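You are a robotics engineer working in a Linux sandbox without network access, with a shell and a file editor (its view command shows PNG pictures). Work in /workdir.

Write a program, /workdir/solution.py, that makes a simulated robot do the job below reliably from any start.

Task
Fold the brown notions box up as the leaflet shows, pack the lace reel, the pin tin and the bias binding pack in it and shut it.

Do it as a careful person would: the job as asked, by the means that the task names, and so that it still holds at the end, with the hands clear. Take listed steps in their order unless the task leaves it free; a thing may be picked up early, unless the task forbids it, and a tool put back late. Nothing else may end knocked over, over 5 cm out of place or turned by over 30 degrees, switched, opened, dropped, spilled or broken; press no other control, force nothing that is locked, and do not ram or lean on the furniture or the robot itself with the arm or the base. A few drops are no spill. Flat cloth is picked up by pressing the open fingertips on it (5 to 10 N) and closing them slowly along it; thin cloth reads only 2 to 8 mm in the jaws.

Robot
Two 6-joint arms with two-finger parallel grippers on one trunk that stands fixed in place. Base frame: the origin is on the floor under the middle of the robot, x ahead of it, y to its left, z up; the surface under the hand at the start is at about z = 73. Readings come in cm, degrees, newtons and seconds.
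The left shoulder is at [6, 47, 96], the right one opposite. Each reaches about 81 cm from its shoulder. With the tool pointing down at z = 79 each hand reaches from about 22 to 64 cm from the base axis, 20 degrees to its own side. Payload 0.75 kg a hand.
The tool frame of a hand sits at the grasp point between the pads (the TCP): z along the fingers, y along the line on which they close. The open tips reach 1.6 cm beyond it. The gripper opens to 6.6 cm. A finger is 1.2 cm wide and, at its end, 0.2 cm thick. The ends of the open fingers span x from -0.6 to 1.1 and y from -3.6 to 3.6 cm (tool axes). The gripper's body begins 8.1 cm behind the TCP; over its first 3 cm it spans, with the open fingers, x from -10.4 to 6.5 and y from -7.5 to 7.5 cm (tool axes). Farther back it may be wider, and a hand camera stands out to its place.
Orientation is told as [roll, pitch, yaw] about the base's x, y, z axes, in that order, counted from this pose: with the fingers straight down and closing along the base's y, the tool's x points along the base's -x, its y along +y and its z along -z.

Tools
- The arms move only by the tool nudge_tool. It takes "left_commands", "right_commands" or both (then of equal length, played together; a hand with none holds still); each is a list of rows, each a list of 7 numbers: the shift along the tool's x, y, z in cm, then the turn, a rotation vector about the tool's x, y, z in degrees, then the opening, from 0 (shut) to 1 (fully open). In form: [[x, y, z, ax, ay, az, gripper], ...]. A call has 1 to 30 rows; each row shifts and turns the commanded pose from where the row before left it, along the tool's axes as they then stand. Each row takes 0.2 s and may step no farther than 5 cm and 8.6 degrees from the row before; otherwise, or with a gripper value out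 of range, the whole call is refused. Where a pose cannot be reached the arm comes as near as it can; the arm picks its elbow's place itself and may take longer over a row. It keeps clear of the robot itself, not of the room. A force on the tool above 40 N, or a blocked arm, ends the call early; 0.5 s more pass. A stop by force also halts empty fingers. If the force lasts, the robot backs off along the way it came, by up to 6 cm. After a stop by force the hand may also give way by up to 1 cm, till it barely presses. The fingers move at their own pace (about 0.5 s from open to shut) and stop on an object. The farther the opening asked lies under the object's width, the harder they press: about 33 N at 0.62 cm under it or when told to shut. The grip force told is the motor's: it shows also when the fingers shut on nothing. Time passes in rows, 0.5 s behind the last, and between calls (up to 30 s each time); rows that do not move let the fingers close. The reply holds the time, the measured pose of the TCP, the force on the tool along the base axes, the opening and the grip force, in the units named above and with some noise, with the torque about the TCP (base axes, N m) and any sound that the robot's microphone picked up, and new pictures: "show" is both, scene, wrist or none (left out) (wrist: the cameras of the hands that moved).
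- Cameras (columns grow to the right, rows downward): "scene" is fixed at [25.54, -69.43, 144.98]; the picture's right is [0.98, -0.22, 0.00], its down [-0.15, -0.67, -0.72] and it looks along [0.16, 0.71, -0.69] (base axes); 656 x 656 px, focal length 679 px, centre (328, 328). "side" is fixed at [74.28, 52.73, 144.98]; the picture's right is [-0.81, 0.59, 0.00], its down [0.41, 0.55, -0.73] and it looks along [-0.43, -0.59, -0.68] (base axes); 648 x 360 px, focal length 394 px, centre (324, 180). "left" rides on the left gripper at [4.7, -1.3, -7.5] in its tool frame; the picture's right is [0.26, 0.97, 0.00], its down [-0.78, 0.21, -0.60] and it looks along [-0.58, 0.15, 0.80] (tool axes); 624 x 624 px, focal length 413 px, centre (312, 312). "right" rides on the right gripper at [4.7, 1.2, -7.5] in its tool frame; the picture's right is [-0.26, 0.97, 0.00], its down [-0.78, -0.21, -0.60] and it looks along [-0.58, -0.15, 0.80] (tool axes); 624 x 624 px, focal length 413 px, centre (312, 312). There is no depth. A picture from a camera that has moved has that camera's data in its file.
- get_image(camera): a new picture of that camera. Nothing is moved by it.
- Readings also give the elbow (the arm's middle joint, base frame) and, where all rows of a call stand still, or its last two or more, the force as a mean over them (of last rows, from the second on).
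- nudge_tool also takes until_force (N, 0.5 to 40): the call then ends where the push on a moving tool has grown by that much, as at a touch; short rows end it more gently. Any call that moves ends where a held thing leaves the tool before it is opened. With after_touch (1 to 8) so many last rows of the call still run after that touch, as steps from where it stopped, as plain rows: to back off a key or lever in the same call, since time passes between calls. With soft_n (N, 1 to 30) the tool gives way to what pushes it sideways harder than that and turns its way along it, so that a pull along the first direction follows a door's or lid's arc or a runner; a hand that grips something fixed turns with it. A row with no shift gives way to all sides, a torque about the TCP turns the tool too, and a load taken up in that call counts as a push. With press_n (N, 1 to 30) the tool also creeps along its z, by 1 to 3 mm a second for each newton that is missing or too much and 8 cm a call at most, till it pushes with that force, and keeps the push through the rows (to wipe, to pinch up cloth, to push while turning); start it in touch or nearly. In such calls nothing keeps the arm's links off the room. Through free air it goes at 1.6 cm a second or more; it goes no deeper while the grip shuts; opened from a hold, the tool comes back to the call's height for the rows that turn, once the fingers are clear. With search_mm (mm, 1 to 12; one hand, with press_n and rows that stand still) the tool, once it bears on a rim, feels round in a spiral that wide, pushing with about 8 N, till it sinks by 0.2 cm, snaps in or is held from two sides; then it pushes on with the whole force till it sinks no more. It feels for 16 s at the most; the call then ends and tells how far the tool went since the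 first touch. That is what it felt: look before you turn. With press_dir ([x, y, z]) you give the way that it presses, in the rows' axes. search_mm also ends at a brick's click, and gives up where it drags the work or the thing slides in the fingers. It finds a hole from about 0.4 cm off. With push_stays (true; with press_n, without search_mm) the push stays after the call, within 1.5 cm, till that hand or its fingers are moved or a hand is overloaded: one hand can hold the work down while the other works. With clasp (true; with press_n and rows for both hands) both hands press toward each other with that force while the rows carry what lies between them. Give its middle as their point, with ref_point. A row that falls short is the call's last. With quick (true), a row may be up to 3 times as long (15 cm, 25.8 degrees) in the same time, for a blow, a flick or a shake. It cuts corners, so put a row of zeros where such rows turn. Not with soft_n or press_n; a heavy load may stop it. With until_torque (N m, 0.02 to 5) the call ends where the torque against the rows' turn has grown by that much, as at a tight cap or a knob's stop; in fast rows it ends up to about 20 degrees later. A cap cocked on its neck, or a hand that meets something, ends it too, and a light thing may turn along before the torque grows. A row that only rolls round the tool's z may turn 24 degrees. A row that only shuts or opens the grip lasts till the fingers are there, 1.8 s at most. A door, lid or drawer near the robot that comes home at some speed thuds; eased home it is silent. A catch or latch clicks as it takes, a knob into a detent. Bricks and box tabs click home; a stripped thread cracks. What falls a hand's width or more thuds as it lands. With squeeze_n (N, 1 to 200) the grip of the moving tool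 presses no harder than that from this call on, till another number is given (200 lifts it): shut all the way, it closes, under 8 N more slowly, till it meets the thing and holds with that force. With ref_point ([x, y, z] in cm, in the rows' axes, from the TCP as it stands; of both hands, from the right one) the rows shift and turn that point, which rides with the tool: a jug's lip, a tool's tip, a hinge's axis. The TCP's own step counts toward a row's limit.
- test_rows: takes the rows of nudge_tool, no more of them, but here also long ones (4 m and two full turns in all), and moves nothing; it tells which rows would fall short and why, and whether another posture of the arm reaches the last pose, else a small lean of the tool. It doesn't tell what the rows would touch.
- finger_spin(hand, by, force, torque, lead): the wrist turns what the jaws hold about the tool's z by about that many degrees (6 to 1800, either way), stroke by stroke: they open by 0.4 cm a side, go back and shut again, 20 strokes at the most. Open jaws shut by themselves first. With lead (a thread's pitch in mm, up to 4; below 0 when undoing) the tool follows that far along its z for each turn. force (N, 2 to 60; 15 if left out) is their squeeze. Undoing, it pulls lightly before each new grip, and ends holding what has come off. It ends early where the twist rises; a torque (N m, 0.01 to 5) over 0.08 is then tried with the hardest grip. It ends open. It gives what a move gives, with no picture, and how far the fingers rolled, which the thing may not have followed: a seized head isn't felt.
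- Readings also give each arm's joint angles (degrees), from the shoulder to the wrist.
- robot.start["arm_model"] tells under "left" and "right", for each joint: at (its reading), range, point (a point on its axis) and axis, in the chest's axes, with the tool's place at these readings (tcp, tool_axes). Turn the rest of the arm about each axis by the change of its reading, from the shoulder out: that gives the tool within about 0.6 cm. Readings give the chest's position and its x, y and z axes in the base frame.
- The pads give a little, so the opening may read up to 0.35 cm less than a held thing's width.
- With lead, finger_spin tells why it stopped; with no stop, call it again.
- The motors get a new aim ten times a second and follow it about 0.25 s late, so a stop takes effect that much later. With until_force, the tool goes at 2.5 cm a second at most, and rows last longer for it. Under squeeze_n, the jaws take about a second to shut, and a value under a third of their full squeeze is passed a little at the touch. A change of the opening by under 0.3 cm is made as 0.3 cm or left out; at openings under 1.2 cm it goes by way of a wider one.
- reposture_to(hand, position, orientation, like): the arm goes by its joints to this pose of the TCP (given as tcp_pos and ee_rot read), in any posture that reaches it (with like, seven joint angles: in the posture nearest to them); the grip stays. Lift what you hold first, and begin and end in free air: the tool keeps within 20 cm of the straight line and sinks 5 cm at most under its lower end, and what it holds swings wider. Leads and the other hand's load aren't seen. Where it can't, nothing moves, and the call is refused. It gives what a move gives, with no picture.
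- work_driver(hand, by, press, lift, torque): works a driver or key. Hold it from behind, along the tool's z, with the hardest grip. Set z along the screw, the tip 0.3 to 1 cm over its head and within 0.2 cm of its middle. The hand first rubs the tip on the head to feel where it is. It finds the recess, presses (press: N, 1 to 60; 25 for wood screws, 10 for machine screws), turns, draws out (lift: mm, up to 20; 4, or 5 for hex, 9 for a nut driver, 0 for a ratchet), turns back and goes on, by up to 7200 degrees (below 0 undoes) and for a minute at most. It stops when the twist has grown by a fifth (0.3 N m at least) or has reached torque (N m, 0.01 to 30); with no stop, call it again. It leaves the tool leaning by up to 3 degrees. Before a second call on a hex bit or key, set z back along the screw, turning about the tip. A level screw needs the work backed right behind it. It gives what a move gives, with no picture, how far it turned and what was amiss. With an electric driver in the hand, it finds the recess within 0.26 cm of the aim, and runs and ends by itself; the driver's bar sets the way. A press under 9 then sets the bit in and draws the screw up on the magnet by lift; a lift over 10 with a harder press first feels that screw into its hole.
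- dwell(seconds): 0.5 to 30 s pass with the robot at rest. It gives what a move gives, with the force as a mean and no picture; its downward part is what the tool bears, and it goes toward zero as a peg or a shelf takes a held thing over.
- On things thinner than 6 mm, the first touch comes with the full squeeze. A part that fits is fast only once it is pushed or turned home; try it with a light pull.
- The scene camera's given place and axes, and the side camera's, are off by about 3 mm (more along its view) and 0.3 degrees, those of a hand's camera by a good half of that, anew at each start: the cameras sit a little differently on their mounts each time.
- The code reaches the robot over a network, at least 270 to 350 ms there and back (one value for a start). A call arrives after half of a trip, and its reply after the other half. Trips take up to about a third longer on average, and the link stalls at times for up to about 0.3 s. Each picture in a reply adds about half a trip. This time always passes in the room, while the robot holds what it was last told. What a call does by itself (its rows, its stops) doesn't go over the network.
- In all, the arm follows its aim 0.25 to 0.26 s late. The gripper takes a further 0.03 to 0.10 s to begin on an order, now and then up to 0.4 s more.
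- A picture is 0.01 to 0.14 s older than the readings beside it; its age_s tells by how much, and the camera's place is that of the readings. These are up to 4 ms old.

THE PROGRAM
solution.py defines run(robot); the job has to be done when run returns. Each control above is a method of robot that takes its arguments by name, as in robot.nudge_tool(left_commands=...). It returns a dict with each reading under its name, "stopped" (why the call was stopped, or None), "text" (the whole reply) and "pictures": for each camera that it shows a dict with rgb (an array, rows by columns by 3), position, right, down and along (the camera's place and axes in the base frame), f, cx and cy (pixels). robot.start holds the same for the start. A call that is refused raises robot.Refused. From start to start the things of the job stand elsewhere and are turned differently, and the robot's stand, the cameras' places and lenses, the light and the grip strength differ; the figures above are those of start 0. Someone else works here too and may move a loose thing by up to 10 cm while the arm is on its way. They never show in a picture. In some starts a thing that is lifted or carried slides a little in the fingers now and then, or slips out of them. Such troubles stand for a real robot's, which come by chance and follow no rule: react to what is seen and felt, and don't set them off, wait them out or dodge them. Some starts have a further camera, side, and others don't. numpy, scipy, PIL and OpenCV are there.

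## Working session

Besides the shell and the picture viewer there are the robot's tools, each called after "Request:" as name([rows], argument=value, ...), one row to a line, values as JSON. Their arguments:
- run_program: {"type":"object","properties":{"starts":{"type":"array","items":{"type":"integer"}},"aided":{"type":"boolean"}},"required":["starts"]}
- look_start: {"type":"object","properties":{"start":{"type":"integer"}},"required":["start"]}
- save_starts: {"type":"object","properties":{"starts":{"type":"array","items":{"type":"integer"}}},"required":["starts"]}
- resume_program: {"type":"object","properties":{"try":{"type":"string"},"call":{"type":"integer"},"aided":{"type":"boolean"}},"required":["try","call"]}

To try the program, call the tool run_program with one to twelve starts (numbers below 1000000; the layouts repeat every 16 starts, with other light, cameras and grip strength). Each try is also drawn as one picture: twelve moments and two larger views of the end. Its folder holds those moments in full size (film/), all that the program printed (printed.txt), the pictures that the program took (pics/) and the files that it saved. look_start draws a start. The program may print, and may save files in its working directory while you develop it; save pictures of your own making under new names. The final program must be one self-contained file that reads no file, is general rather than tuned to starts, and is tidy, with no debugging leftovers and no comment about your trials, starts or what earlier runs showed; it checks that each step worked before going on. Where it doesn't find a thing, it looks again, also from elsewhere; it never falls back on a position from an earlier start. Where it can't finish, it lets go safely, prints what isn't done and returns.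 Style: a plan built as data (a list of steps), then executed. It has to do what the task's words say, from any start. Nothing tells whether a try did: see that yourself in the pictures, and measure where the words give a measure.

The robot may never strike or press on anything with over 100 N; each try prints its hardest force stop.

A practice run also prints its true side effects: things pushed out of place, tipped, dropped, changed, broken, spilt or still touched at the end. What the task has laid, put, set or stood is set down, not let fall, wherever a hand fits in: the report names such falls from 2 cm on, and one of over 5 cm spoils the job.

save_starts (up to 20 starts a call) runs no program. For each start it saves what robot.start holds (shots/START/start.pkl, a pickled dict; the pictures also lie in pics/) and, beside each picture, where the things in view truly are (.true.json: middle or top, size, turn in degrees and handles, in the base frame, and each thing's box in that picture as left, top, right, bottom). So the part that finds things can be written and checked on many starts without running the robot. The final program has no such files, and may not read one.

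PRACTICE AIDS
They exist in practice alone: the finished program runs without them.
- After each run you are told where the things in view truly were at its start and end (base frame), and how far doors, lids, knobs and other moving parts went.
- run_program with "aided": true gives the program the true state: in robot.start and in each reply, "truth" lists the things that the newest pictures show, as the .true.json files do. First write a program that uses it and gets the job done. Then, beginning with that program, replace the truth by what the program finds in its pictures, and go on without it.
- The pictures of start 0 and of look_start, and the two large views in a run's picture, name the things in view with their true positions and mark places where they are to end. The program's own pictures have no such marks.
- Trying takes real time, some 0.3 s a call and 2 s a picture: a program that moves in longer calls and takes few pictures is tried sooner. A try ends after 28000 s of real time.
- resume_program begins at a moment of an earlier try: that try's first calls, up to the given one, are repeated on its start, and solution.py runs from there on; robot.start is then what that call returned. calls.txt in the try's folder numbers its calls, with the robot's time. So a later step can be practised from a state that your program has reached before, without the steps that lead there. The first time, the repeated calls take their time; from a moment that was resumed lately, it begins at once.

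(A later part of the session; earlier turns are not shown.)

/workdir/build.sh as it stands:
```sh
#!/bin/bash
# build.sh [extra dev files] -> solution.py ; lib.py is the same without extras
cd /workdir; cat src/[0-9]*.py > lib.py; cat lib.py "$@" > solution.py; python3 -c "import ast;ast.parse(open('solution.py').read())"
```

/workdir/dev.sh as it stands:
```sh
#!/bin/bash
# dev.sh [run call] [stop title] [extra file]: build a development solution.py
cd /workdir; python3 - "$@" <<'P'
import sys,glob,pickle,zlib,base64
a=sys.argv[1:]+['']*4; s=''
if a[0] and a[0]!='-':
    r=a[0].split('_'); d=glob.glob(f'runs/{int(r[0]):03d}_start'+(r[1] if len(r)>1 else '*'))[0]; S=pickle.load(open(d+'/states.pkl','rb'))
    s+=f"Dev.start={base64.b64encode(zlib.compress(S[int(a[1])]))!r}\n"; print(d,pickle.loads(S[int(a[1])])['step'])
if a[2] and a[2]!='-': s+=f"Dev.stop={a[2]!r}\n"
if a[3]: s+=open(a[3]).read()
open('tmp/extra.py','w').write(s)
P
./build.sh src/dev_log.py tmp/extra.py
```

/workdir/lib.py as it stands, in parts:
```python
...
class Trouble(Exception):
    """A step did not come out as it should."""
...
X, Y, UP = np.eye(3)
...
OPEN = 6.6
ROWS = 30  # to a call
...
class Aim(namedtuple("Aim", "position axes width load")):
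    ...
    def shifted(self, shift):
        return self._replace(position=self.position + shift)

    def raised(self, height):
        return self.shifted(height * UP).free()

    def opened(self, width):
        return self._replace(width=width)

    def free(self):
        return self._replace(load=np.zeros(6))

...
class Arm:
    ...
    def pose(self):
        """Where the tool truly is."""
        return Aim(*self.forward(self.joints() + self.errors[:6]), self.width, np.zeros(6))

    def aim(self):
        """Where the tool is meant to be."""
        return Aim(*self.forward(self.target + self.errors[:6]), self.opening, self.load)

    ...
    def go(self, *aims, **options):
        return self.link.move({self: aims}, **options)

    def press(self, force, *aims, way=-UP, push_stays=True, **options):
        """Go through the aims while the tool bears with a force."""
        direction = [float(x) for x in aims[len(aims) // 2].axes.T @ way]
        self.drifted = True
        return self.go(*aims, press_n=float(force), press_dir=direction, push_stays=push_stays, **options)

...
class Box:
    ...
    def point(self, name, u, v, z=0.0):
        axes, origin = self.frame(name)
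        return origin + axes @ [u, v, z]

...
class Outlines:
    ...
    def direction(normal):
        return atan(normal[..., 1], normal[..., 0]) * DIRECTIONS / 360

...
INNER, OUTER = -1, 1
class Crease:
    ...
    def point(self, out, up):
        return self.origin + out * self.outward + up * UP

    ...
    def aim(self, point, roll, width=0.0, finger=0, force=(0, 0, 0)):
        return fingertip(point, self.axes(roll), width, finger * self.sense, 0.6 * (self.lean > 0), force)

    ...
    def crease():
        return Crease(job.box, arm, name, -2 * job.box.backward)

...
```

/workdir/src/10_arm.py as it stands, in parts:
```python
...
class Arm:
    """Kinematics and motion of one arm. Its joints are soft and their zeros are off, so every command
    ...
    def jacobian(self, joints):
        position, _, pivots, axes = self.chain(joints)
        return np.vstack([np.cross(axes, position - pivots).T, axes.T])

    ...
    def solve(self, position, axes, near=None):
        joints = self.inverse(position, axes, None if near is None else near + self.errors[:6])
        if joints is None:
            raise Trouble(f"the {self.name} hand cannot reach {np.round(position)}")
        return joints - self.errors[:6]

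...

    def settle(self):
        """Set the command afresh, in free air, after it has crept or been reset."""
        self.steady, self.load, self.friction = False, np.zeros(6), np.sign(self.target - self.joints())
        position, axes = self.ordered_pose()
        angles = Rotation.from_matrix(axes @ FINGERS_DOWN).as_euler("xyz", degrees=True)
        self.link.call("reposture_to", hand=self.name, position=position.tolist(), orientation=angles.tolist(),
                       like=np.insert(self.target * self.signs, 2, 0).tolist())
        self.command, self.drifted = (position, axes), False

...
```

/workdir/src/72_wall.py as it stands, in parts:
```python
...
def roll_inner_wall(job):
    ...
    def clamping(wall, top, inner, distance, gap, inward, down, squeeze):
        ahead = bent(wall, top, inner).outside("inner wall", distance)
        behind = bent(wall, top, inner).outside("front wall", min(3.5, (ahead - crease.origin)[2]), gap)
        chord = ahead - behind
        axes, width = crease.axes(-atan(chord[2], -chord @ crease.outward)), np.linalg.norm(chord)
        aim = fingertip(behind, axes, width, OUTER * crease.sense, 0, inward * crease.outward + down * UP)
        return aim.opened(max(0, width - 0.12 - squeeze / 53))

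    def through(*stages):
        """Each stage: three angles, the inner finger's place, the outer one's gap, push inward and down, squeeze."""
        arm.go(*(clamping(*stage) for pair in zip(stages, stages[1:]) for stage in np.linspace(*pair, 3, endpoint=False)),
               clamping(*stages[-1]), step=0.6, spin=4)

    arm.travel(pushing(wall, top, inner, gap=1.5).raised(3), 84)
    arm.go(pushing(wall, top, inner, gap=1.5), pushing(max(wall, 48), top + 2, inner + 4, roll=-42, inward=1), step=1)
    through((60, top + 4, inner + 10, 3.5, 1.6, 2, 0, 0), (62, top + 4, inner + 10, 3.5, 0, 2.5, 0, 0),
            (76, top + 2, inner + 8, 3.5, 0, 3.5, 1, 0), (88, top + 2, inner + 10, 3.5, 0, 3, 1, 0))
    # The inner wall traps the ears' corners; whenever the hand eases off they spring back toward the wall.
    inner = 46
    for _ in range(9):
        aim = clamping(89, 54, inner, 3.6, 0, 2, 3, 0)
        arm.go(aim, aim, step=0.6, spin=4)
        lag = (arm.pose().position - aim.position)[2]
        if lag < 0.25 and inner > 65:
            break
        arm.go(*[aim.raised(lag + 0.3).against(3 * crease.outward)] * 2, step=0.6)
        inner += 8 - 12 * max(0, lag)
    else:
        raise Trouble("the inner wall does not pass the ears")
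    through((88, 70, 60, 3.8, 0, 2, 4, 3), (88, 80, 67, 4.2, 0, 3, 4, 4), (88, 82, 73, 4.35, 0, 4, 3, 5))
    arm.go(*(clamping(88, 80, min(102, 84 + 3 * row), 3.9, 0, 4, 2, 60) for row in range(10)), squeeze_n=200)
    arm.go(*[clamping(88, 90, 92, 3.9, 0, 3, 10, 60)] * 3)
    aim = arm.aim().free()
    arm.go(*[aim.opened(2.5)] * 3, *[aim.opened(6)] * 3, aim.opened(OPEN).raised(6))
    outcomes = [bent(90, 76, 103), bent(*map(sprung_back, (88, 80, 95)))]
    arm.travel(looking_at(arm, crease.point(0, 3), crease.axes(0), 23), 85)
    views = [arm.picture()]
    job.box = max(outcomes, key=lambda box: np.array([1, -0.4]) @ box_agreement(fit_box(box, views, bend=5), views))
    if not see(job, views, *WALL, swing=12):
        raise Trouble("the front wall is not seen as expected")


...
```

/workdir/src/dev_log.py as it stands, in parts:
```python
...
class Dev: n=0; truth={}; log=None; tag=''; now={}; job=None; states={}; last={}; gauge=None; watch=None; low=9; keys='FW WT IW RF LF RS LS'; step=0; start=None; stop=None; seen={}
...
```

Request:
resume_program(try="090_start5", call=307, aided=true)

```text
start 5: the program ran to its end; ended at 712 s after 56 calls; force stops 0; side effects: none; picture: runs/093_start5/film.png
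truly, at the start (base frame, cm): brown notions box middle [43.2, -3.2, 73.1], turned -21.0 degrees; lace reel middle [71.1, 22.8, 73.9], turned 151.0 degrees; brown notions box inside top [43.3, -3.0, 73.3], turned -21.0 degrees; pin tin middle [35.5, -29.9, 73.9], turned 60.0 degrees; bias binding pack middle [41.3, 30.1, 73.8], turned -95.0 degrees; brown notions box inner wall middle [37.9, -17.0, 73.1], turned to 0.0 degrees (shut 90.0, open 0.0); brown notions box left front ear middle [29.5, -8.1, 73.1], turned to -0.0 degrees (shut 90.0, open 0.0); brown notions box wall top middle [38.9, -14.5, 73.1], turned to -0.0 degrees (shut 90.0, open 0.0); brown notions box front wall middle [39.9, -11.9, 73.1], turned to -0.0 degrees (shut 90.0, open 0.0); brown notions box left side middle [32.9, 0.8, 73.1], turned to 0.0 degrees (shut 90.0, open 0.0); brown notions box left back ear middle [36.2, 9.4, 73.1], turned to 0.0 degrees (shut 90.0, open 0.0); brown notions box left lid wing middle [40.5, 17.6, 73.1], turned to 0.0 degrees (shut 90.0, open 0.0); brown notions box right front ear middle [50.1, -16.0, 73.1], turned to -0.0 degrees (shut 90.0, open 0.0); brown notions box right side middle [53.6, -7.2, 73.1], turned to 0.0 degrees (shut 90.0, open 0.0); brown notions box lid middle [49.7, 13.7, 73.1], turned to -0.0 degrees (shut 90.0, open 0.0); brown notions box back wall middle [46.6, 5.5, 73.1], turned to -0.0 degrees (shut 90.0, open 0.0)
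truly, at the end (base frame, cm): brown notions box middle [37.7, -14.2, 73.2], turned -2.0 degrees; lace reel middle [59.9, 29.1, 73.9], turned 153.0 degrees; brown notions box inside top [37.7, -14.0, 73.3], turned -2.0 degrees; pin tin middle [35.9, -36.1, 73.9], turned 80.0 degrees; bias binding pack middle [38.5, 35.0, 73.8], turned -18.0 degrees; brown notions box inner wall middle [37.5, -21.7, 78.5], turned to 53.3 degrees (shut 90.0, open 0.0); brown notions box wall top middle [37.4, -24.0, 77.2], turned to 52.5 degrees (shut 90.0, open 0.0); brown notions box left front ear middle [31.3, -21.1, 76.0], turned to 79.9 degrees (shut 90.0, open 0.0); brown notions box front wall middle [37.5, -22.6, 75.0], turned to 51.3 degrees (shut 90.0, open 0.0); brown notions box right front ear middle [43.7, -21.4, 76.0], turned to 80.3 degrees (shut 90.0, open 0.0); brown notions box left side middle [28.6, -13.9, 75.5], turned to 80.2 degrees (shut 90.0, open 0.0); brown notions box lid flap middle [38.5, 12.3, 73.2], turned to 1.2 degrees (shut 90.0, open 0.0); folded red blouse middle [46.8, 51.5, 75.7], turned -89.0 degrees; brown notions box right side middle [46.7, -14.4, 75.5], turned to 81.1 degrees (shut 90.0, open 0.0); brown notions box left back ear middle [31.5, -7.1, 76.0], turned to 84.1 degrees (shut 90.0, open 0.0); folded red blouse middle [47.5, 50.7, 73.9], turned -91.0 degrees
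truly, parts that move: brown notions box inner wall turns from 90 (shut) to 0 (open) degrees: 0 at the start, 0 to 98.8 on the way, 53.3 at the end; brown notions box left front ear turns from 90 (shut) to 0 (open) degrees: -0 at the start, -0 to 114.1 on the way, 79.9 at the end; brown notions box wall top turns from 90 (shut) to 0 (open) degrees: -0 at the start, -0 to 91.1 on the way, 52.5 at the end; brown notions box front wall turns from 90 (shut) to 0 (open) degrees: -0 at the start, -0 to 93.2 on the way, 51.3 at the end; brown notions box left side turns from 90 (shut) to 0 (open) degrees: 0 at the start, 0 to 89.4 on the way, 80.2 at the end; brown notions box left back ear turns from 90 (shut) to 0 (open) degrees: 0 at the start, 0 to 84.1 on the way, 84.1 at the end; brown notions box left lid wing turns from 90 (shut) to 0 (open) degrees: 0 at the start, 0 to 0.2 on the way, 0.2 at the end; brown notions box right front ear turns from 90 (shut) to 0 (open) degrees: -0 at the start, -0 to 114.3 on the way, 80.3 at the end
  312 FW=40 WT=45 IW=31 RF=79 LF=80 RS=79 37.6 -14.2 73.2  r [ -0.3 -14.4   2.9][-0.2 -9.3  7.1] F=[-6. -2.  4.] g=0
  314 FW=45 WT=47 IW=32 RF=79 LF=80 RS=79 37.6 -14.2 73.2  r [ -0.2 -13.3   2.8][-0.2 -8.4  7.2] F=[-6. -2.  4.] g=0
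  316 FW=55 WT=54 IW=37 RF=80 LF=80 RS=78 37.6 -14.2 73.2  r [-0.2 -9.5  2.4][-0.2 -6.3  6.9] F=[-5. -1.  5.] g=0
  318 FW=76 WT=49 IW=36 RF=90 LF=90 RS=77 37.6 -14.2 73.2  r [-0.2 -7.8  3.2][-0.2 -4.5  6.5] F=[-2. -5. -6.] g=2
  320 FW=87 WT=48 IW=36 RF=106 LF=106 RS=78 37.6 -14.2 73.2  r [-0.2 -7.1  3.3][-0.2 -3.2  6. ] F=[-2. -3. -4.] g=2
  322 FW=93 WT=45 IW=45 RF=114 LF=114 RS=82 37.6 -14.2 73.1  r [-0.1 -7.   3.9][-0.2 -2.9  5.2] F=[-11. -11.  18.] g=0
  324 FW=90 WT=49 IW=41 RF=96 LF=96 RS=82 37.6 -14.2 73.3  r [-0.2 -6.9  4.2][-0.2 -2.7  5.4] F=[ 1. -2. -8.] g=1
  326 FW=90 WT=54 IW=50 RF=95 LF=95 RS=84 37.6 -14.2 73.2  r [-0.2 -7.1  3.4][-0.2 -2.8  4.5] F=[-6. -5.  4.] g=0
  328 FW=91 WT=56 IW=47 RF=95 LF=95 RS=84 37.6 -14.2 73.3  r [-0.2 -7.   3.5][-0.3 -2.7  4.6] F=[ 1. -0. -6.] g=1
  330 FW=91 WT=58 IW=56 RF=95 LF=95 RS=85 37.6 -14.2 73.2  r [-0.2 -7.   3.3][-0.2 -3.1  3.9] F=[-6. -6.  4.] g=0
  332 FW=91 WT=60 IW=53 RF=95 LF=95 RS=86 37.6 -14.2 73.2  r [-0.2 -7.   3.3][-0.2 -3.   3.9] F=[-2. -5. -2.] g=2
  334 FW=91 WT=62 IW=57 RF=94 LF=94 RS=86 37.6 -14.2 73.2  r [-0.2 -7.   3.3][-0.2 -3.2  3.5] F=[-6. -7.  4.] g=2
  336 FW=90 WT=90 IW=62 RF=92 LF=92 RS=89 37.6 -14.2 73.2  r [-0.  -7.   1.3][-0.  -4.2  1.3] F=[-1. -2. -0.] g=2
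  339 FW=91 WT=91 IW=63 RF=92 LF=92 RS=90 37.7 -14.2 73.1  r [ 0.1 -7.   1.2][ 0.  -4.3  1.2] F=[ 4. -2.  6.] g=5
  341 FW=89 WT=81 IW=86 RF=90 LF=90 RS=89 37.8 -14.2 73.4  r [ 0.2 -6.9  1.7][ 0.2 -5.1  1.7] F=[ 5.  2. -5.] g=26
  343 FW=89 WT=79 IW=89 RF=90 LF=90 RS=89 37.8 -14.2 73.4  r [ 0.2 -6.8  1.7][ 0.2 -5.2  1.8] F=[ 6.  2. -2.] g=24
  345 FW=89 WT=73 IW=99 RF=90 LF=90 RS=88 37.8 -14.2 73.2  r [ 0.2 -6.9  1.3][ 0.2 -5.5  1.3] F=[-1. -5.  6.] g=19
  347 FW=86 WT=69 IW=72 RF=89 LF=89 RS=88 37.8 -14.2 73.2  r [-0.1 -9.2  1.1][-0.1 -3.2  1.2] F=[-0.  0. -3.] g=1
307:roll the inner wall over #352 t=694 [ 37.9 -12.7  -1.7] [0.2 1.5 0.3] RS=79/88! FW=41/51! WT=45/52! IW=57/53
Not done: roll the inner wall over; lock the tabs
  354 FW=51 WT=52 IW=53 RF=80 LF=80 37.7 -14.2 73.2  l [-1.7 22.5  0.4][ 2.9 27.3  0.3] F=[-0. -1. -1.] g=0
  356 FW=51 WT=52 IW=53 RF=80 LF=80 37.7 -14.2 73.2  l [-2.2 23.2  3.9][ 2.4 27.9  3.9] F=[ 7. -6. -7.] g=0
```

```bash
cd /workdir
python3 - <<'E'
p='src/72_wall.py'; s=open(p).read()
a=s.index('    through((88, 70, 60'); b=s.index('    outcomes = ')
s=s[:a]+'''
    def shutting(width, height, down=0.0):
        return crease.aim(crease.point(0.2, height), 0, width, OUTER, 4 * crease.outward + down * UP).opened(width)

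    through((88, 66, 58, 3.7, 0, 2, 3, 0), (88, 72, 64, 4.1, 0, 3, 2, 0))
    arm.go(shutting(3.6, 1.4, 2), *[shutting(3.6, 0.15, 3)] * 3, step=0.5)
    arm.steady = True
    arm.go(*(shutting(width, 0.15, 4).opened(width - 0.9) for width in np.linspace(3.3, 0.9, 7)),
           *[shutting(0.9, 0.15, 4).opened(0)] * 6, squeeze_n=200)
    arm.go(*[shutting(1.0, 0.15, 4).opened(0)] * 6, squeeze_n=11)
    arm.steady = False
    arm.go(*[shutting(1.0, 0.3).opened(2.5)] * 3, shutting(1.0, 0.8).opened(4), shutting(1.0, 0.8).opened(OPEN).raised(6),
           squeeze_n=200)
'''+s[b:]
open(p,'w').write(s)
E
cat > tmp/x.py <<'E'
Dev.watch='roll'; ROWS=4; Dev.low=3; Dev.keys='FW WT IW RF'
PLAN=[s._replace(tries=1) if s.title.startswith('roll') else s for s in PLAN]
E
./dev.sh 90_5 307 - tmp/x.py
```

```text
runs/090_start5 roll the inner wall over
```

Request:
resume_program(try="090_start5", call=307, aided=true)

```text
start 5: the program ran to its end; ended at 714 s after 57 calls; force stops 0; side effects: none; picture: runs/094_start5/film.png
truly, at the start (base frame, cm): brown notions box middle [43.2, -3.2, 73.1], turned -21.0 degrees; lace reel middle [71.1, 22.8, 73.9], turned 151.0 degrees; brown notions box inside top [43.3, -3.0, 73.3], turned -21.0 degrees; pin tin middle [35.5, -29.9, 73.9], turned 60.0 degrees; bias binding pack middle [41.3, 30.1, 73.8], turned -95.0 degrees; brown notions box inner wall middle [37.9, -17.0, 73.1], turned to 0.0 degrees (shut 90.0, open 0.0); brown notions box left front ear middle [29.5, -8.1, 73.1], turned to -0.0 degrees (shut 90.0, open 0.0); brown notions box wall top middle [38.9, -14.5, 73.1], turned to -0.0 degrees (shut 90.0, open 0.0); brown notions box front wall middle [39.9, -11.9, 73.1], turned to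 -0.0 degrees (shut 90.0, open 0.0); brown notions box left side middle [32.9, 0.8, 73.1], turned to 0.0 degrees (shut 90.0, open 0.0); brown notions box left back ear middle [36.2, 9.4, 73.1], turned to 0.0 degrees (shut 90.0, open 0.0); brown notions box left lid wing middle [40.5, 17.6, 73.1], turned to 0.0 degrees (shut 90.0, open 0.0); brown notions box right front ear middle [50.1, -16.0, 73.1], turned to -0.0 degrees (shut 90.0, open 0.0); brown notions box right side middle [53.6, -7.2, 73.1], turned to 0.0 degrees (shut 90.0, open 0.0); brown notions box lid middle [49.7, 13.7, 73.1], turned to -0.0 degrees (shut 90.0, open 0.0); brown notions box back wall middle [46.6, 5.5, 73.1], turned to -0.0 degrees (shut 90.0, open 0.0)
truly, at the end (base frame, cm): brown notions box middle [37.5, -14.2, 73.2], turned -2.0 degrees; lace reel middle [59.9, 29.1, 73.9], turned 153.0 degrees; brown notions box inside top [37.5, -14.0, 73.3], turned -2.0 degrees; pin tin middle [35.9, -36.1, 73.9], turned 80.0 degrees; bias binding pack middle [38.5, 35.0, 73.8], turned -18.0 degrees; brown notions box inner wall middle [37.2, -21.8, 78.5], turned to 57.7 degrees (shut 90.0, open 0.0); brown notions box wall top middle [37.1, -24.0, 77.2], turned to 47.7 degrees (shut 90.0, open 0.0); brown notions box left front ear middle [31.0, -21.1, 76.0], turned to 79.9 degrees (shut 90.0, open 0.0); brown notions box front wall middle [37.2, -22.6, 75.0], turned to 51.3 degrees (shut 90.0, open 0.0); brown notions box right front ear middle [43.4, -21.5, 76.0], turned to 80.3 degrees (shut 90.0, open 0.0); brown notions box left side middle [28.4, -13.9, 75.5], turned to 80.2 degrees (shut 90.0, open 0.0); brown notions box lid flap middle [38.4, 12.3, 73.2], turned to 1.2 degrees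 (shut 90.0, open 0.0); brown notions box right side middle [46.5, -14.5, 75.5], turned to 81.1 degrees (shut 90.0, open 0.0); folded red blouse middle [46.8, 51.5, 75.7], turned -89.0 degrees; brown notions box left back ear middle [31.3, -7.1, 76.0], turned to 84.1 degrees (shut 90.0, open 0.0); folded red blouse middle [47.5, 50.7, 73.9], turned -91.0 degrees
truly, parts that move: brown notions box inner wall turns from 90 (shut) to 0 (open) degrees: 0 at the start, 0 to 99 on the way, 57.7 at the end; brown notions box left front ear turns from 90 (shut) to 0 (open) degrees: -0 at the start, -0 to 114.3 on the way, 79.9 at the end; brown notions box wall top turns from 90 (shut) to 0 (open) degrees: -0 at the start, -0 to 85.9 on the way, 47.7 at the end; brown notions box front wall turns from 90 (shut) to 0 (open) degrees: -0 at the start, -0 to 93.4 on the way, 51.3 at the end; brown notions box left side turns from 90 (shut) to 0 (open) degrees: 0 at the start, 0 to 88.9 on the way, 80.2 at the end; brown notions box left back ear turns from 90 (shut) to 0 (open) degrees: 0 at the start, 0 to 84.1 on the way, 84.1 at the end; brown notions box left lid wing turns from 90 (shut) to 0 (open) degrees: 0 at the start, 0 to 0.2 on the way, 0.2 at the end; brown notions box right front ear turns from 90 (shut) to 0 (open) degrees: -0 at the start, -0 to 114.5 on the way, 80.3 at the end
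  314 FW=45 WT=47 IW=32 RF=79 37.6 -14.2 73.2  r [ -0.2 -13.3   2.8][-0.2 -8.4  7.2] F=[-6. -2.  4.] g=0
  316 FW=55 WT=52 IW=35 RF=80 37.6 -14.2 73.2  r [ -0.2 -10.6   2.2][-0.2 -6.8  6.9] F=[-6. -3.  5.] g=0
  318 FW=60 WT=50 IW=36 RF=81 37.6 -14.2 73.2  r [-0.2 -8.6  2.9][-0.2 -6.2  6.9] F=[-5. -2.  5.] g=1
  331 FW=91 WT=78 IW=59 RF=93 37.6 -14.2 73.2  r [-0.3 -7.   2.2][-0.3 -3.5  2.2] F=[-4. -6.  7.] g=2
  333 FW=88 WT=86 IW=59 RF=90 37.6 -14.2 73.2  r [-0.2 -7.1  0.5][-0.2 -3.5  0.5] F=[-1. -4.  7.] g=4
  335 FW=88 WT=84 IW=58 RF=89 37.6 -14.2 73.1  r [-0.2 -7.   0.1][-0.2 -3.5  0.1] F=[-1. -5. 11.] g=3
  337 FW=87 WT=72 IW=75 RF=89 37.6 -14.2 73.1  r [-0.2 -7.   0.1][-0.2 -3.8  0.1] F=[ 3.  3. 12.] g=24
  339 FW=87 WT=59 IW=90 RF=89 37.6 -14.2 73.2  r [-0.2 -7.   0.1][-0.2 -4.   0.1] F=[8. 7. 7.] g=23
  341 FW=87 WT=57 IW=93 RF=89 37.6 -14.2 73.2  r [-0.2 -7.   0.1][-0.2 -4.   0.1] F=[6. 6. 7.] g=22
  343 FW=87 WT=52 IW=98 RF=89 37.6 -14.2 73.2  r [-0.2 -7.   0.1][-0.2 -4.1  0.1] F=[3. 4. 7.] g=25
  345 FW=87 WT=52 IW=99 RF=89 37.6 -14.2 73.2  r [-0.2 -7.   0.1][-0.2 -4.2  0.1] F=[3. 4. 5.] g=12
  347 FW=87 WT=52 IW=99 RF=89 37.6 -14.2 73.2  r [-0.2 -7.   0.1][-0.2 -4.2  0.1] F=[4. 3. 5.] g=11
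  349 FW=86 WT=58 IW=83 RF=89 37.6 -14.2 73.5  r [-0.3 -7.6  0.9][-0.3 -3.5  1. ] F=[ 7.  8. -8.] g=2
307:roll the inner wall over #353 t=696 [ 37.7 -12.9  -2.2] [ 0.2  1.4 -0.2] RS=80/88! FW=40/51! WT=48/48 IW=56/58
Not done: roll the inner wall over; lock the tabs
  355 FW=51 WT=48 IW=58 RF=80 37.5 -14.3 73.2  l [-1.8 22.6  0.4][ 2.8 27.4  0.3] F=[-0.  0.  5.] g=0
```

```bash
cd /workdir
python3 - <<'E'
p='src/72_wall.py'; s=open(p).read()
a=s.index('    arm.go(shutting(3.6, 1.4, 2)'); b=s.index('    arm.go(*[shutting(1.0, 0.15, 4)')
s=s[:a]+'''    arm.go(*[shutting(3.6, 1.15, 5)] * 3, step=0.5)
    arm.go(*(shutting(*stage, 7) for stage in ((3.2, 0.85), (2.8, 0.6), (2.4, 0.42), (2.0, 0.35))), shutting(2.0, 0.35, 6))
    arm.steady = True
    arm.go(*(shutting(width, 0.35, 4).opened(width - 0.9) for width in (1.6, 1.2, 0.9)),
           *[shutting(0.9, 0.35, 4).opened(0)] * 6, squeeze_n=200)
'''+s[b:].replace("shutting(1.0, 0.15, 4)","shutting(1.0, 0.35, 4)")
open(p,'w').write(s)
E
cat > tmp/x.py <<'E'
Dev.watch='roll'; ROWS=3; Dev.low=2.1; Dev.keys='FW WT IW RF'
PLAN=[s._replace(tries=1) if s.title.startswith('roll') else s for s in PLAN]
E
./dev.sh 90_5 307 - tmp/x.py
```

```text
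runs/090_start5 roll the inner wall over
```

Request:
resume_program(try="090_start5", call=307, aided=true)

```text
start 5: the program ran to its end; ended at 722 s after 64 calls; force stops 0; side effects: none; picture: runs/095_start5/film.png
truly, at the start (base frame, cm): brown notions box middle [43.2, -3.2, 73.1], turned -21.0 degrees; lace reel middle [71.1, 22.8, 73.9], turned 151.0 degrees; brown notions box inside top [43.3, -3.0, 73.3], turned -21.0 degrees; pin tin middle [35.5, -29.9, 73.9], turned 60.0 degrees; bias binding pack middle [41.3, 30.1, 73.8], turned -95.0 degrees; brown notions box inner wall middle [37.9, -17.0, 73.1], turned to 0.0 degrees (shut 90.0, open 0.0); brown notions box left front ear middle [29.5, -8.1, 73.1], turned to -0.0 degrees (shut 90.0, open 0.0); brown notions box wall top middle [38.9, -14.5, 73.1], turned to -0.0 degrees (shut 90.0, open 0.0); brown notions box front wall middle [39.9, -11.9, 73.1], turned to -0.0 degrees (shut 90.0, open 0.0); brown notions box left side middle [32.9, 0.8, 73.1], turned to 0.0 degrees (shut 90.0, open 0.0); brown notions box left back ear middle [36.2, 9.4, 73.1], turned to 0.0 degrees (shut 90.0, open 0.0); brown notions box left lid wing middle [40.5, 17.6, 73.1], turned to 0.0 degrees (shut 90.0, open 0.0); brown notions box right front ear middle [50.1, -16.0, 73.1], turned to -0.0 degrees (shut 90.0, open 0.0); brown notions box right side middle [53.6, -7.2, 73.1], turned to 0.0 degrees (shut 90.0, open 0.0); brown notions box lid middle [49.7, 13.7, 73.1], turned to -0.0 degrees (shut 90.0, open 0.0); brown notions box back wall middle [46.6, 5.5, 73.1], turned to -0.0 degrees (shut 90.0, open 0.0)
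truly, at the end (base frame, cm): brown notions box middle [37.7, -14.1, 73.2], turned -2.0 degrees; lace reel middle [59.9, 29.1, 73.9], turned 153.0 degrees; brown notions box inside top [37.7, -13.9, 73.3], turned -2.0 degrees; pin tin middle [35.9, -36.1, 73.9], turned 80.0 degrees; bias binding pack middle [38.5, 35.0, 73.8], turned -18.0 degrees; brown notions box wall top middle [37.4, -23.9, 77.3], turned to 49.1 degrees (shut 90.0, open 0.0); brown notions box inner wall middle [37.5, -21.6, 78.3], turned to 61.6 degrees (shut 90.0, open 0.0); brown notions box left front ear middle [31.4, -20.9, 75.9], turned to 81.7 degrees (shut 90.0, open 0.0); brown notions box front wall middle [37.5, -22.5, 75.0], turned to 51.7 degrees (shut 90.0, open 0.0); brown notions box right front ear middle [43.6, -21.3, 75.9], turned to 81.7 degrees (shut 90.0, open 0.0); brown notions box left side middle [28.7, -13.9, 75.5], turned to 82.7 degrees (shut 90.0, open 0.0); brown notions box lid flap middle [38.4, 12.3, 73.2], turned to 1.2 degrees (shut 90.0, open 0.0); folded red blouse middle [46.8, 51.5, 75.7], turned -89.0 degrees; brown notions box right side middle [46.7, -14.4, 75.5], turned to 82.7 degrees (shut 90.0, open 0.0); brown notions box left back ear middle [31.6, -7.1, 75.9], turned to 84.1 degrees (shut 90.0, open 0.0); folded red blouse middle [47.5, 50.7, 73.9], turned -91.0 degrees
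truly, parts that move: brown notions box inner wall turns from 90 (shut) to 0 (open) degrees: 0 at the start, 0 to 109.5 on the way, 61.6 at the end; brown notions box left front ear turns from 90 (shut) to 0 (open) degrees: -0 at the start, -0 to 114.1 on the way, 81.7 at the end; brown notions box wall top turns from 90 (shut) to 0 (open) degrees: -0 at the start, -0 to 89.8 on the way, 49.1 at the end; brown notions box front wall turns from 90 (shut) to 0 (open) degrees: -0 at the start, -0 to 93.3 on the way, 51.7 at the end; brown notions box left side turns from 90 (shut) to 0 (open) degrees: 0 at the start, 0 to 89.1 on the way, 82.7 at the end; brown notions box left back ear turns from 90 (shut) to 0 (open) degrees: 0 at the start, 0 to 84.1 on the way, 84.1 at the end; brown notions box left lid wing turns from 90 (shut) to 0 (open) degrees: 0 at the start, 0 to 0.2 on the way, 0.2 at the end; brown notions box right front ear turns from 90 (shut) to 0 (open) degrees: -0 at the start, -0 to 114.3 on the way, 81.7 at the end
  333 FW=89 WT=86 IW=59 RF=91 37.7 -14.2 73.2  r [-0.3 -7.   1. ][-0.3 -3.5  0.9] F=[-0. -2.  6.] g=3
  335 FW=89 WT=86 IW=59 RF=90 37.7 -14.2 73.2  r [-0.3 -7.   0.9][-0.3 -3.5  0.9] F=[ 0. -3.  6.] g=3
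  337 FW=89 WT=90 IW=71 RF=90 37.7 -14.2 73.1  r [-0.3 -7.   0.1][-0.3 -4.5  0.1] F=[ 2. -0. 12.] g=2
  339 FW=89 WT=86 IW=77 RF=90 37.7 -14.2 73.2  r [-0.3 -7.   0.1][-0.3 -4.8  0.1] F=[6. 2. 7.] g=12
  341 FW=90 WT=71 IW=110 RF=90 37.7 -14.2 73.2  r [-0.2 -6.9  0.1][-0.3 -5.7  0.1] F=[3. 1. 6.] g=25
  343 FW=90 WT=72 IW=109 RF=90 37.7 -14.2 73.2  r [-0.3 -6.9  0.1][-0.3 -6.1  0.1] F=[4. 1. 8.] g=24
  345 FW=90 WT=72 IW=109 RF=90 37.7 -14.2 73.2  r [-0.3 -6.9  0.1][-0.3 -6.1  0.1] F=[4. 1. 5.] g=24
  347 FW=90 WT=72 IW=108 RF=90 37.7 -14.2 73.2  r [-0.3 -6.9  0.1][-0.3 -6.1  0.1] F=[ 1. -2.  5.] g=12
  349 FW=90 WT=72 IW=108 RF=90 37.7 -14.2 73.2  r [-0.3 -6.9  0.1][-0.3 -6.1  0.1] F=[ 1. -2.  4.] g=11
  351 FW=90 WT=70 IW=109 RF=90 37.7 -14.2 73.2  r [-0.4 -7.5  0.1][-0.4 -5.   0.1] F=[-3. -3.  3.] g=0
307:roll the inner wall over #356 t=702 [ 37.9 -12.6  -1.6] [0.2 1.6 0.4] RS=80/88! FW=42/52! WT=44/49! IW=55/62!
Not done: roll the inner wall over; lock the tabs
  358 FW=52 WT=49 IW=62 RF=82 37.7 -14.2 73.2  l [-1.7 22.4  0.4][ 2.9 27.2  0.3] F=[-1.  0.  9.] g=0
  360 FW=52 WT=49 IW=62 RF=82 37.7 -14.2 73.2  l [-1.7 22.4  0.4][ 2.9 27.1  0.4] F=[ 1. -1.  5.] g=0
```

```bash
cd /workdir
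python3 - <<'E'
p='src/72_wall.py'; s=open(p).read()
a=s.index('    inner = 46'); b=s.index('    outcomes = ')
s=s[:a]+'''    inner, distance = 46, 3.6
    for _ in range(9):
        aim = clamping(90, 54, inner, distance, 0, 2, 3, 0)
        arm.go(aim, aim, step=0.6, spin=4)
        lag = (arm.pose().position - aim.position)[2]
        if lag < 0.25 and inner > 60:
            break
        distance = 4.2
        eased = clamping(90, 54, inner, distance, 0, 3, 0, 0).shifted((lag + 0.4) * UP)
        arm.go(eased, eased, step=0.6)
        inner += 8 - 12 * max(0, lag)
    else:
        raise Trouble("the inner wall does not pass the ears")
    through((90, 64, 58, 4.2, 0, 2, 3, 0), (89, 74, 65, 4.2, 0, 3, 3, 0), (89, 81, 75, 4.2, 0, 4, 3, 0))

    def shutting(width, down=0.0):
        return crease.aim(crease.point(0.2, 1.1), 0, width, OUTER, 4 * crease.outward + down * UP).opened(width)

    arm.steady = True
    arm.go(*(shutting(width, 3).opened(width - 0.9) for width in (2.2, 1.7, 1.2)), *[shutting(1, 3).opened(0)] * 7,
           squeeze_n=200)
    arm.go(*[shutting(1, 3).opened(0)] * 2, squeeze_n=10)
    arm.press(24, *[shutting(1).opened(0)] * 8)
    arm.go(*[shutting(1).opened(2.5)] * 3, squeeze_n=200)
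    arm.steady = False
    arm.go(shutting(1).opened(4).free(), shutting(1).opened(OPEN).raised(6))
'''+s[b:]
open(p,'w').write(s)
E
cat > tmp/x.py <<'E'
Dev.watch='roll'; ROWS=4; Dev.low=2.6; Dev.keys='FW WT IW RF'
PLAN=[s._replace(tries=1) if s.title.startswith('roll') else s for s in PLAN]
E
./dev.sh 90_5 307 - tmp/x.py
```

```text
runs/090_start5 roll the inner wall over
```

Request:
resume_program(try="090_start5", call=307, aided=true)

```text
start 5: the program ran to its end; ended at 716 s after 57 calls; force stops 0; side effects: none; picture: runs/096_start5/film.png
truly, at the start (base frame, cm): brown notions box middle [43.2, -3.2, 73.1], turned -21.0 degrees; lace reel middle [71.1, 22.8, 73.9], turned 151.0 degrees; brown notions box inside top [43.3, -3.0, 73.3], turned -21.0 degrees; pin tin middle [35.5, -29.9, 73.9], turned 60.0 degrees; bias binding pack middle [41.3, 30.1, 73.8], turned -95.0 degrees; brown notions box inner wall middle [37.9, -17.0, 73.1], turned to 0.0 degrees (shut 90.0, open 0.0); brown notions box left front ear middle [29.5, -8.1, 73.1], turned to -0.0 degrees (shut 90.0, open 0.0); brown notions box wall top middle [38.9, -14.5, 73.1], turned to -0.0 degrees (shut 90.0, open 0.0); brown notions box front wall middle [39.9, -11.9, 73.1], turned to -0.0 degrees (shut 90.0, open 0.0); brown notions box left side middle [32.9, 0.8, 73.1], turned to 0.0 degrees (shut 90.0, open 0.0); brown notions box left back ear middle [36.2, 9.4, 73.1], turned to 0.0 degrees (shut 90.0, open 0.0); brown notions box left lid wing middle [40.5, 17.6, 73.1], turned to 0.0 degrees (shut 90.0, open 0.0); brown notions box right front ear middle [50.1, -16.0, 73.1], turned to -0.0 degrees (shut 90.0, open 0.0); brown notions box right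 side middle [53.6, -7.2, 73.1], turned to 0.0 degrees (shut 90.0, open 0.0); brown notions box lid middle [49.7, 13.7, 73.1], turned to -0.0 degrees (shut 90.0, open 0.0); brown notions box back wall middle [46.6, 5.5, 73.1], turned to -0.0 degrees (shut 90.0, open 0.0)
truly, at the end (base frame, cm): brown notions box middle [37.6, -14.2, 73.2], turned -2.0 degrees; lace reel middle [59.9, 29.1, 73.9], turned 153.0 degrees; brown notions box inside top [37.6, -14.0, 73.3], turned -2.0 degrees; pin tin middle [35.9, -36.1, 73.9], turned 80.0 degrees; bias binding pack middle [38.5, 35.0, 73.8], turned -18.0 degrees; brown notions box inner wall middle [37.3, -21.9, 78.8], turned to 47.0 degrees (shut 90.0, open 0.0); brown notions box wall top middle [37.3, -24.0, 77.2], turned to 50.8 degrees (shut 90.0, open 0.0); brown notions box left front ear middle [31.1, -21.1, 76.0], turned to 79.9 degrees (shut 90.0, open 0.0); brown notions box front wall middle [37.3, -22.6, 75.0], turned to 51.3 degrees (shut 90.0, open 0.0); brown notions box right front ear middle [43.5, -21.5, 76.0], turned to 80.3 degrees (shut 90.0, open 0.0); brown notions box left side middle [28.5, -13.9, 75.5], turned to 80.2 degrees (shut 90.0, open 0.0); brown notions box lid flap middle [38.5, 12.3, 73.2], turned to 1.2 degrees (shut 90.0, open 0.0); folded red blouse middle [46.8, 51.5, 75.7], turned -89.0 degrees; brown notions box right side middle [46.6, -14.5, 75.5], turned to 81.1 degrees (shut 90.0, open 0.0); brown notions box left back ear middle [31.4, -7.1, 76.0], turned to 84.1 degrees (shut 90.0, open 0.0); folded red blouse middle [47.5, 50.7, 73.9], turned -91.0 degrees
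truly, parts that move: brown notions box inner wall turns from 90 (shut) to 0 (open) degrees: 0 at the start, 0 to 81.4 on the way, 47 at the end; brown notions box left front ear turns from 90 (shut) to 0 (open) degrees: -0 at the start, -0 to 115.1 on the way, 79.9 at the end; brown notions box wall top turns from 90 (shut) to 0 (open) degrees: -0 at the start, -0 to 89.2 on the way, 50.8 at the end; brown notions box front wall turns from 90 (shut) to 0 (open) degrees: -0 at the start, -0 to 93.3 on the way, 51.3 at the end; brown notions box left side turns from 90 (shut) to 0 (open) degrees: 0 at the start, 0 to 89 on the way, 80.2 at the end; brown notions box left back ear turns from 90 (shut) to 0 (open) degrees: 0 at the start, 0 to 84.1 on the way, 84.1 at the end; brown notions box left lid wing turns from 90 (shut) to 0 (open) degrees: 0 at the start, 0 to 0.2 on the way, 0.2 at the end; brown notions box right front ear turns from 90 (shut) to 0 (open) degrees: -0 at the start, -0 to 114.9 on the way, 80.3 at the end
  315 FW=53 WT=52 IW=36 RF=79 37.6 -14.2 73.2  r [ -0.1 -10.7   2.2][-0.1 -6.9  7. ] F=[-6. -3.  5.] g=0
  329 FW=88 WT=80 IW=61 RF=90 37.6 -14.2 73.2  r [ 0.  -7.2  1.9][-0.  -3.5  1.9] F=[-1. -1.  1.] g=1
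  332 FW=89 WT=88 IW=63 RF=90 37.8 -14.2 73.2  r [ 0.3 -7.   1.6][ 0.3 -4.3  1.7] F=[-2. -1.  0.] g=2
  335 FW=89 WT=86 IW=77 RF=90 37.9 -14.2 73.1  r [ 0.4 -6.9  1.6][ 0.4 -5.1  1.7] F=[6. 4. 8.] g=21
  337 FW=89 WT=86 IW=78 RF=90 37.9 -14.2 73.1  r [ 0.4 -6.9  1.6][ 0.4 -5.1  1.7] F=[6. 2. 6.] g=21
  339 FW=89 WT=85 IW=79 RF=90 37.9 -14.2 73.1  r [ 0.4 -6.9  1.6][ 0.4 -5.1  1.7] F=[6. 2. 7.] g=21
  341 FW=89 WT=85 IW=80 RF=90 37.9 -14.2 73.1  r [ 0.4 -6.9  1.6][ 0.4 -5.1  1.7] F=[5. 1. 7.] g=12
  343 FW=89 WT=84 IW=81 RF=90 37.9 -14.2 73.1  r [ 0.7 -6.9  0.8][ 0.6 -4.9  0.9] F=[-0. -3. 15.] g=10
  345 FW=89 WT=84 IW=81 RF=90 37.9 -14.2 73.1  r [ 0.7 -6.9  0.1][ 0.7 -4.8  0.1] F=[-10. -12.  27.] g=10
  347 FW=88 WT=83 IW=79 RF=90 37.9 -14.1 73.1  r [ 0.8 -7.   0.1][ 0.8 -4.6  0.1] F=[ -9. -10.  27.] g=0
307:roll the inner wall over #352 t=697 [ 37.9 -13.   -2.9] [ 0.3  1.2 -0.9] RS=80/89! LF=85/80! FW=43/51! WT=43/51! IW=54/47!
Not done: roll the inner wall over; lock the tabs
  354 FW=51 WT=51 IW=47 RF=80 37.6 -14.2 73.2  l [-2.2 22.7  0.4][ 2.3 27.6  0.4] F=[ 0. -2. -1.] g=0
```

```bash
cd /workdir
python3 - <<'E'
p='src/10_arm.py'; s=open(p).read()
s=s.replace('''    def settle(self):''','''    def brace(self, way):
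        """From now on, allow for the joints' friction as for a motion in this direction."""
        self.friction, self.steady = np.sign(np.linalg.solve(self.jacobian(self.target), np.r_[way, 0, 0, 0])), True
        self.friction[[0, 3, 5]] = 0

    def settle(self):''')
open(p,'w').write(s)
p='src/72_wall.py'; s=open(p).read()
a=s.index('    through((90, 64, 58'); b=s.index('    arm.go(*[shutting(1).opened(2.5)]')
s=s[:a]+'''    arm.brace(-UP)
    through((90, 64, 58, 4.2, 0, 2, 3, 0), (89, 74, 65, 4.3, 0, 3, 3, 0))

    def shutting(width, height=0.6):
        return crease.aim(crease.point(0.2, height), 0, width, OUTER, 4 * crease.outward + 3.5 * UP).opened(width)

    arm.go(shutting(3.3, 1.3), shutting(2.9, 0.85), *[shutting(2.5)] * 3)
    arm.go(*(shutting(width).opened(width - 0.9) for width in (2.1, 1.6, 1.2)), *[shutting(1).opened(0)] * 7, squeeze_n=200)
    arm.go(*[shutting(1).opened(0)] * 2, squeeze_n=11)
    arm.press(20, *[shutting(1).opened(0)] * 7)
'''+s[b:]
open(p,'w').write(s)
E
cat > tmp/x.py <<'E'
Dev.watch='roll'; ROWS=5; Dev.low=2.1; Dev.keys='FW WT IW RF'
PLAN=[s._replace(tries=1) if s.title.startswith('roll') else s for s in PLAN]
E
./dev.sh 90_5 307 - tmp/x.py
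```

```text
runs/090_start5 roll the inner wall over
```

Request:
resume_program(try="090_start5", call=307, aided=true)

```text
start 5: the program ran to its end; ended at 716 s after 54 calls; force stops 1, the hardest at 41 N; side effects: none; picture: runs/097_start5/film.png
truly, at the start (base frame, cm): brown notions box middle [43.2, -3.2, 73.1], turned -21.0 degrees; lace reel middle [71.1, 22.8, 73.9], turned 151.0 degrees; brown notions box inside top [43.3, -3.0, 73.3], turned -21.0 degrees; pin tin middle [35.5, -29.9, 73.9], turned 60.0 degrees; bias binding pack middle [41.3, 30.1, 73.8], turned -95.0 degrees; brown notions box inner wall middle [37.9, -17.0, 73.1], turned to 0.0 degrees (shut 90.0, open 0.0); brown notions box left front ear middle [29.5, -8.1, 73.1], turned to -0.0 degrees (shut 90.0, open 0.0); brown notions box wall top middle [38.9, -14.5, 73.1], turned to -0.0 degrees (shut 90.0, open 0.0); brown notions box front wall middle [39.9, -11.9, 73.1], turned to -0.0 degrees (shut 90.0, open 0.0); brown notions box left side middle [32.9, 0.8, 73.1], turned to 0.0 degrees (shut 90.0, open 0.0); brown notions box left back ear middle [36.2, 9.4, 73.1], turned to 0.0 degrees (shut 90.0, open 0.0); brown notions box left lid wing middle [40.5, 17.6, 73.1], turned to 0.0 degrees (shut 90.0, open 0.0); brown notions box right front ear middle [50.1, -16.0, 73.1], turned to -0.0 degrees (shut 90.0, open 0.0); brown notions box right side middle [53.6, -7.2, 73.1], turned to 0.0 degrees (shut 90.0, open 0.0); brown notions box lid middle [49.7, 13.7, 73.1], turned to -0.0 degrees (shut 90.0, open 0.0); brown notions box back wall middle [46.6, 5.5, 73.1], turned to -0.0 degrees (shut 90.0, open 0.0)
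truly, at the end (base frame, cm): brown notions box middle [37.8, -14.2, 73.2], turned -1.0 degrees; lace reel middle [59.9, 29.1, 73.9], turned 153.0 degrees; brown notions box inside top [37.8, -14.0, 73.3], turned -1.0 degrees; pin tin middle [35.9, -36.1, 73.9], turned 80.0 degrees; bias binding pack middle [38.5, 35.0, 73.8], turned -18.0 degrees; brown notions box inner wall middle [37.7, -21.8, 78.6], turned to 49.2 degrees (shut 90.0, open 0.0); brown notions box wall top middle [37.6, -24.0, 77.2], turned to 53.5 degrees (shut 90.0, open 0.0); brown notions box left front ear middle [31.4, -21.1, 76.0], turned to 79.9 degrees (shut 90.0, open 0.0); brown notions box front wall middle [37.6, -22.6, 75.0], turned to 51.2 degrees (shut 90.0, open 0.0); brown notions box right front ear middle [43.9, -21.4, 76.0], turned to 80.0 degrees (shut 90.0, open 0.0); brown notions box left side middle [28.8, -14.0, 75.5], turned to 80.1 degrees (shut 90.0, open 0.0); brown notions box lid flap middle [38.5, 12.3, 73.2], turned to 1.1 degrees (shut 90.0, open 0.0); folded red blouse middle [46.8, 51.5, 75.7], turned -89.0 degrees; brown notions box right side middle [46.9, -14.4, 75.5], turned to 80.8 degrees (shut 90.0, open 0.0); brown notions box left back ear middle [31.6, -7.2, 76.0], turned to 84.0 degrees (shut 90.0, open 0.0); folded red blouse middle [47.5, 50.7, 73.9], turned -91.0 degrees
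truly, parts that move: brown notions box inner wall turns from 90 (shut) to 0 (open) degrees: 0 at the start, 0 to 85.3 on the way, 49.2 at the end; brown notions box left front ear turns from 90 (shut) to 0 (open) degrees: -0 at the start, -0 to 114.2 on the way, 79.9 at the end; brown notions box wall top turns from 90 (shut) to 0 (open) degrees: -0 at the start, -0 to 93.1 on the way, 53.5 at the end; brown notions box front wall turns from 90 (shut) to 0 (open) degrees: -0 at the start, -0 to 93.3 on the way, 51.2 at the end; brown notions box left side turns from 90 (shut) to 0 (open) degrees: 0 at the start, 0 to 89.6 on the way, 80.1 at the end; brown notions box left back ear turns from 90 (shut) to 0 (open) degrees: 0 at the start, 0 to 84.1 on the way, 84 at the end; brown notions box left lid wing turns from 90 (shut) to 0 (open) degrees: 0 at the start, 0 to 0.2 on the way, 0.2 at the end; brown notions box right front ear turns from 90 (shut) to 0 (open) degrees: -0 at the start, -0 to 114.3 on the way, 80 at the end
  314 FW=55 WT=54 IW=36 RF=80 37.6 -14.2 73.2  r [ -0.2 -10.1   2.1][-0.2 -6.4  6.9] F=[-6. -2.  5.] g=0
  327 FW=90 WT=79 IW=62 RF=92 37.6 -14.2 73.2  r [-0.1 -7.   1.8][-0.1 -3.5  1.8] F=[-1. -2. -0.] g=2
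  330 FW=89 WT=92 IW=67 RF=90 37.8 -14.2 73.2  r [ 0.3 -7.   1.2][ 0.3 -4.6  1.2] F=[-1. -2.  1.] g=3
  333 FW=90 WT=93 IW=62 RF=91 37.8 -14.1 73.2  r [ 0.4 -6.9  1.2][ 0.4 -4.3  1.2] F=[ 2. -3.  8.] g=5
  335 FW=89 WT=84 IW=81 RF=90 37.9 -14.1 73.1  r [ 0.4 -6.9  1.1][ 0.4 -5.   1.2] F=[ 5. -0.  9.] g=23
  337 FW=89 WT=82 IW=84 RF=90 37.9 -14.1 73.1  r [ 0.4 -6.9  1.1][ 0.4 -5.1  1.2] F=[ 3. -1.  8.] g=21
  339 FW=89 WT=82 IW=85 RF=90 37.9 -14.1 73.1  r [ 0.4 -6.9  1.1][ 0.4 -5.1  1.2] F=[5. 1. 8.] g=11
  341 FW=89 WT=81 IW=85 RF=90 37.9 -14.1 73.1  r [ 0.5 -6.9  0.5][ 0.5 -4.9  0.6] F=[-1. -5. 18.] g=12
  343 FW=89 WT=81 IW=85 RF=90 37.9 -14.1 73.1  r [ 0.6 -6.9  0.1][ 0.6 -4.9  0.1] F=[-5. -8. 24.] g=10
  345 FW=89 WT=81 IW=84 RF=90 37.9 -14.1 73.1  r [ 0.6 -7.1  0.1][ 0.6 -4.8  0.1] F=[-5. -8. 21.] g=0
   #346 stopped in row 3 (right hand): the force on the tool passed its limit at 41 N (the readings are from after the
  347 FW=87 WT=74 IW=68 RF=89 37.8 -14.2 73.1  r [ 0.9 -9.8  0.1][ 0.9 -3.4  0.1] F=[-2.  2.  0.] g=3
307:roll the inner wall over #347 t=693 [ 37.8 -14.1  -2.3] [-0.   0.1 -1.3] LS=81/88! RS=79/88! LF=81/89! RF=79/89! FW=34/87! WT=43/74! IW=24/68!
roll the inner wall over: stopped in row 3 (right hand): the force on the tool passed its limit at 41 N (the readings are from after the stop); the commanded pose is now the measured one
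Not done: roll the inner wall over; lock the tabs
  353 FW=51 WT=54 IW=49 RF=80 37.8 -14.2 73.2  l [-1.9 23.9  0.4][ 2.7 28.6  0.4] F=[ 4. -3. -0.] g=0
```

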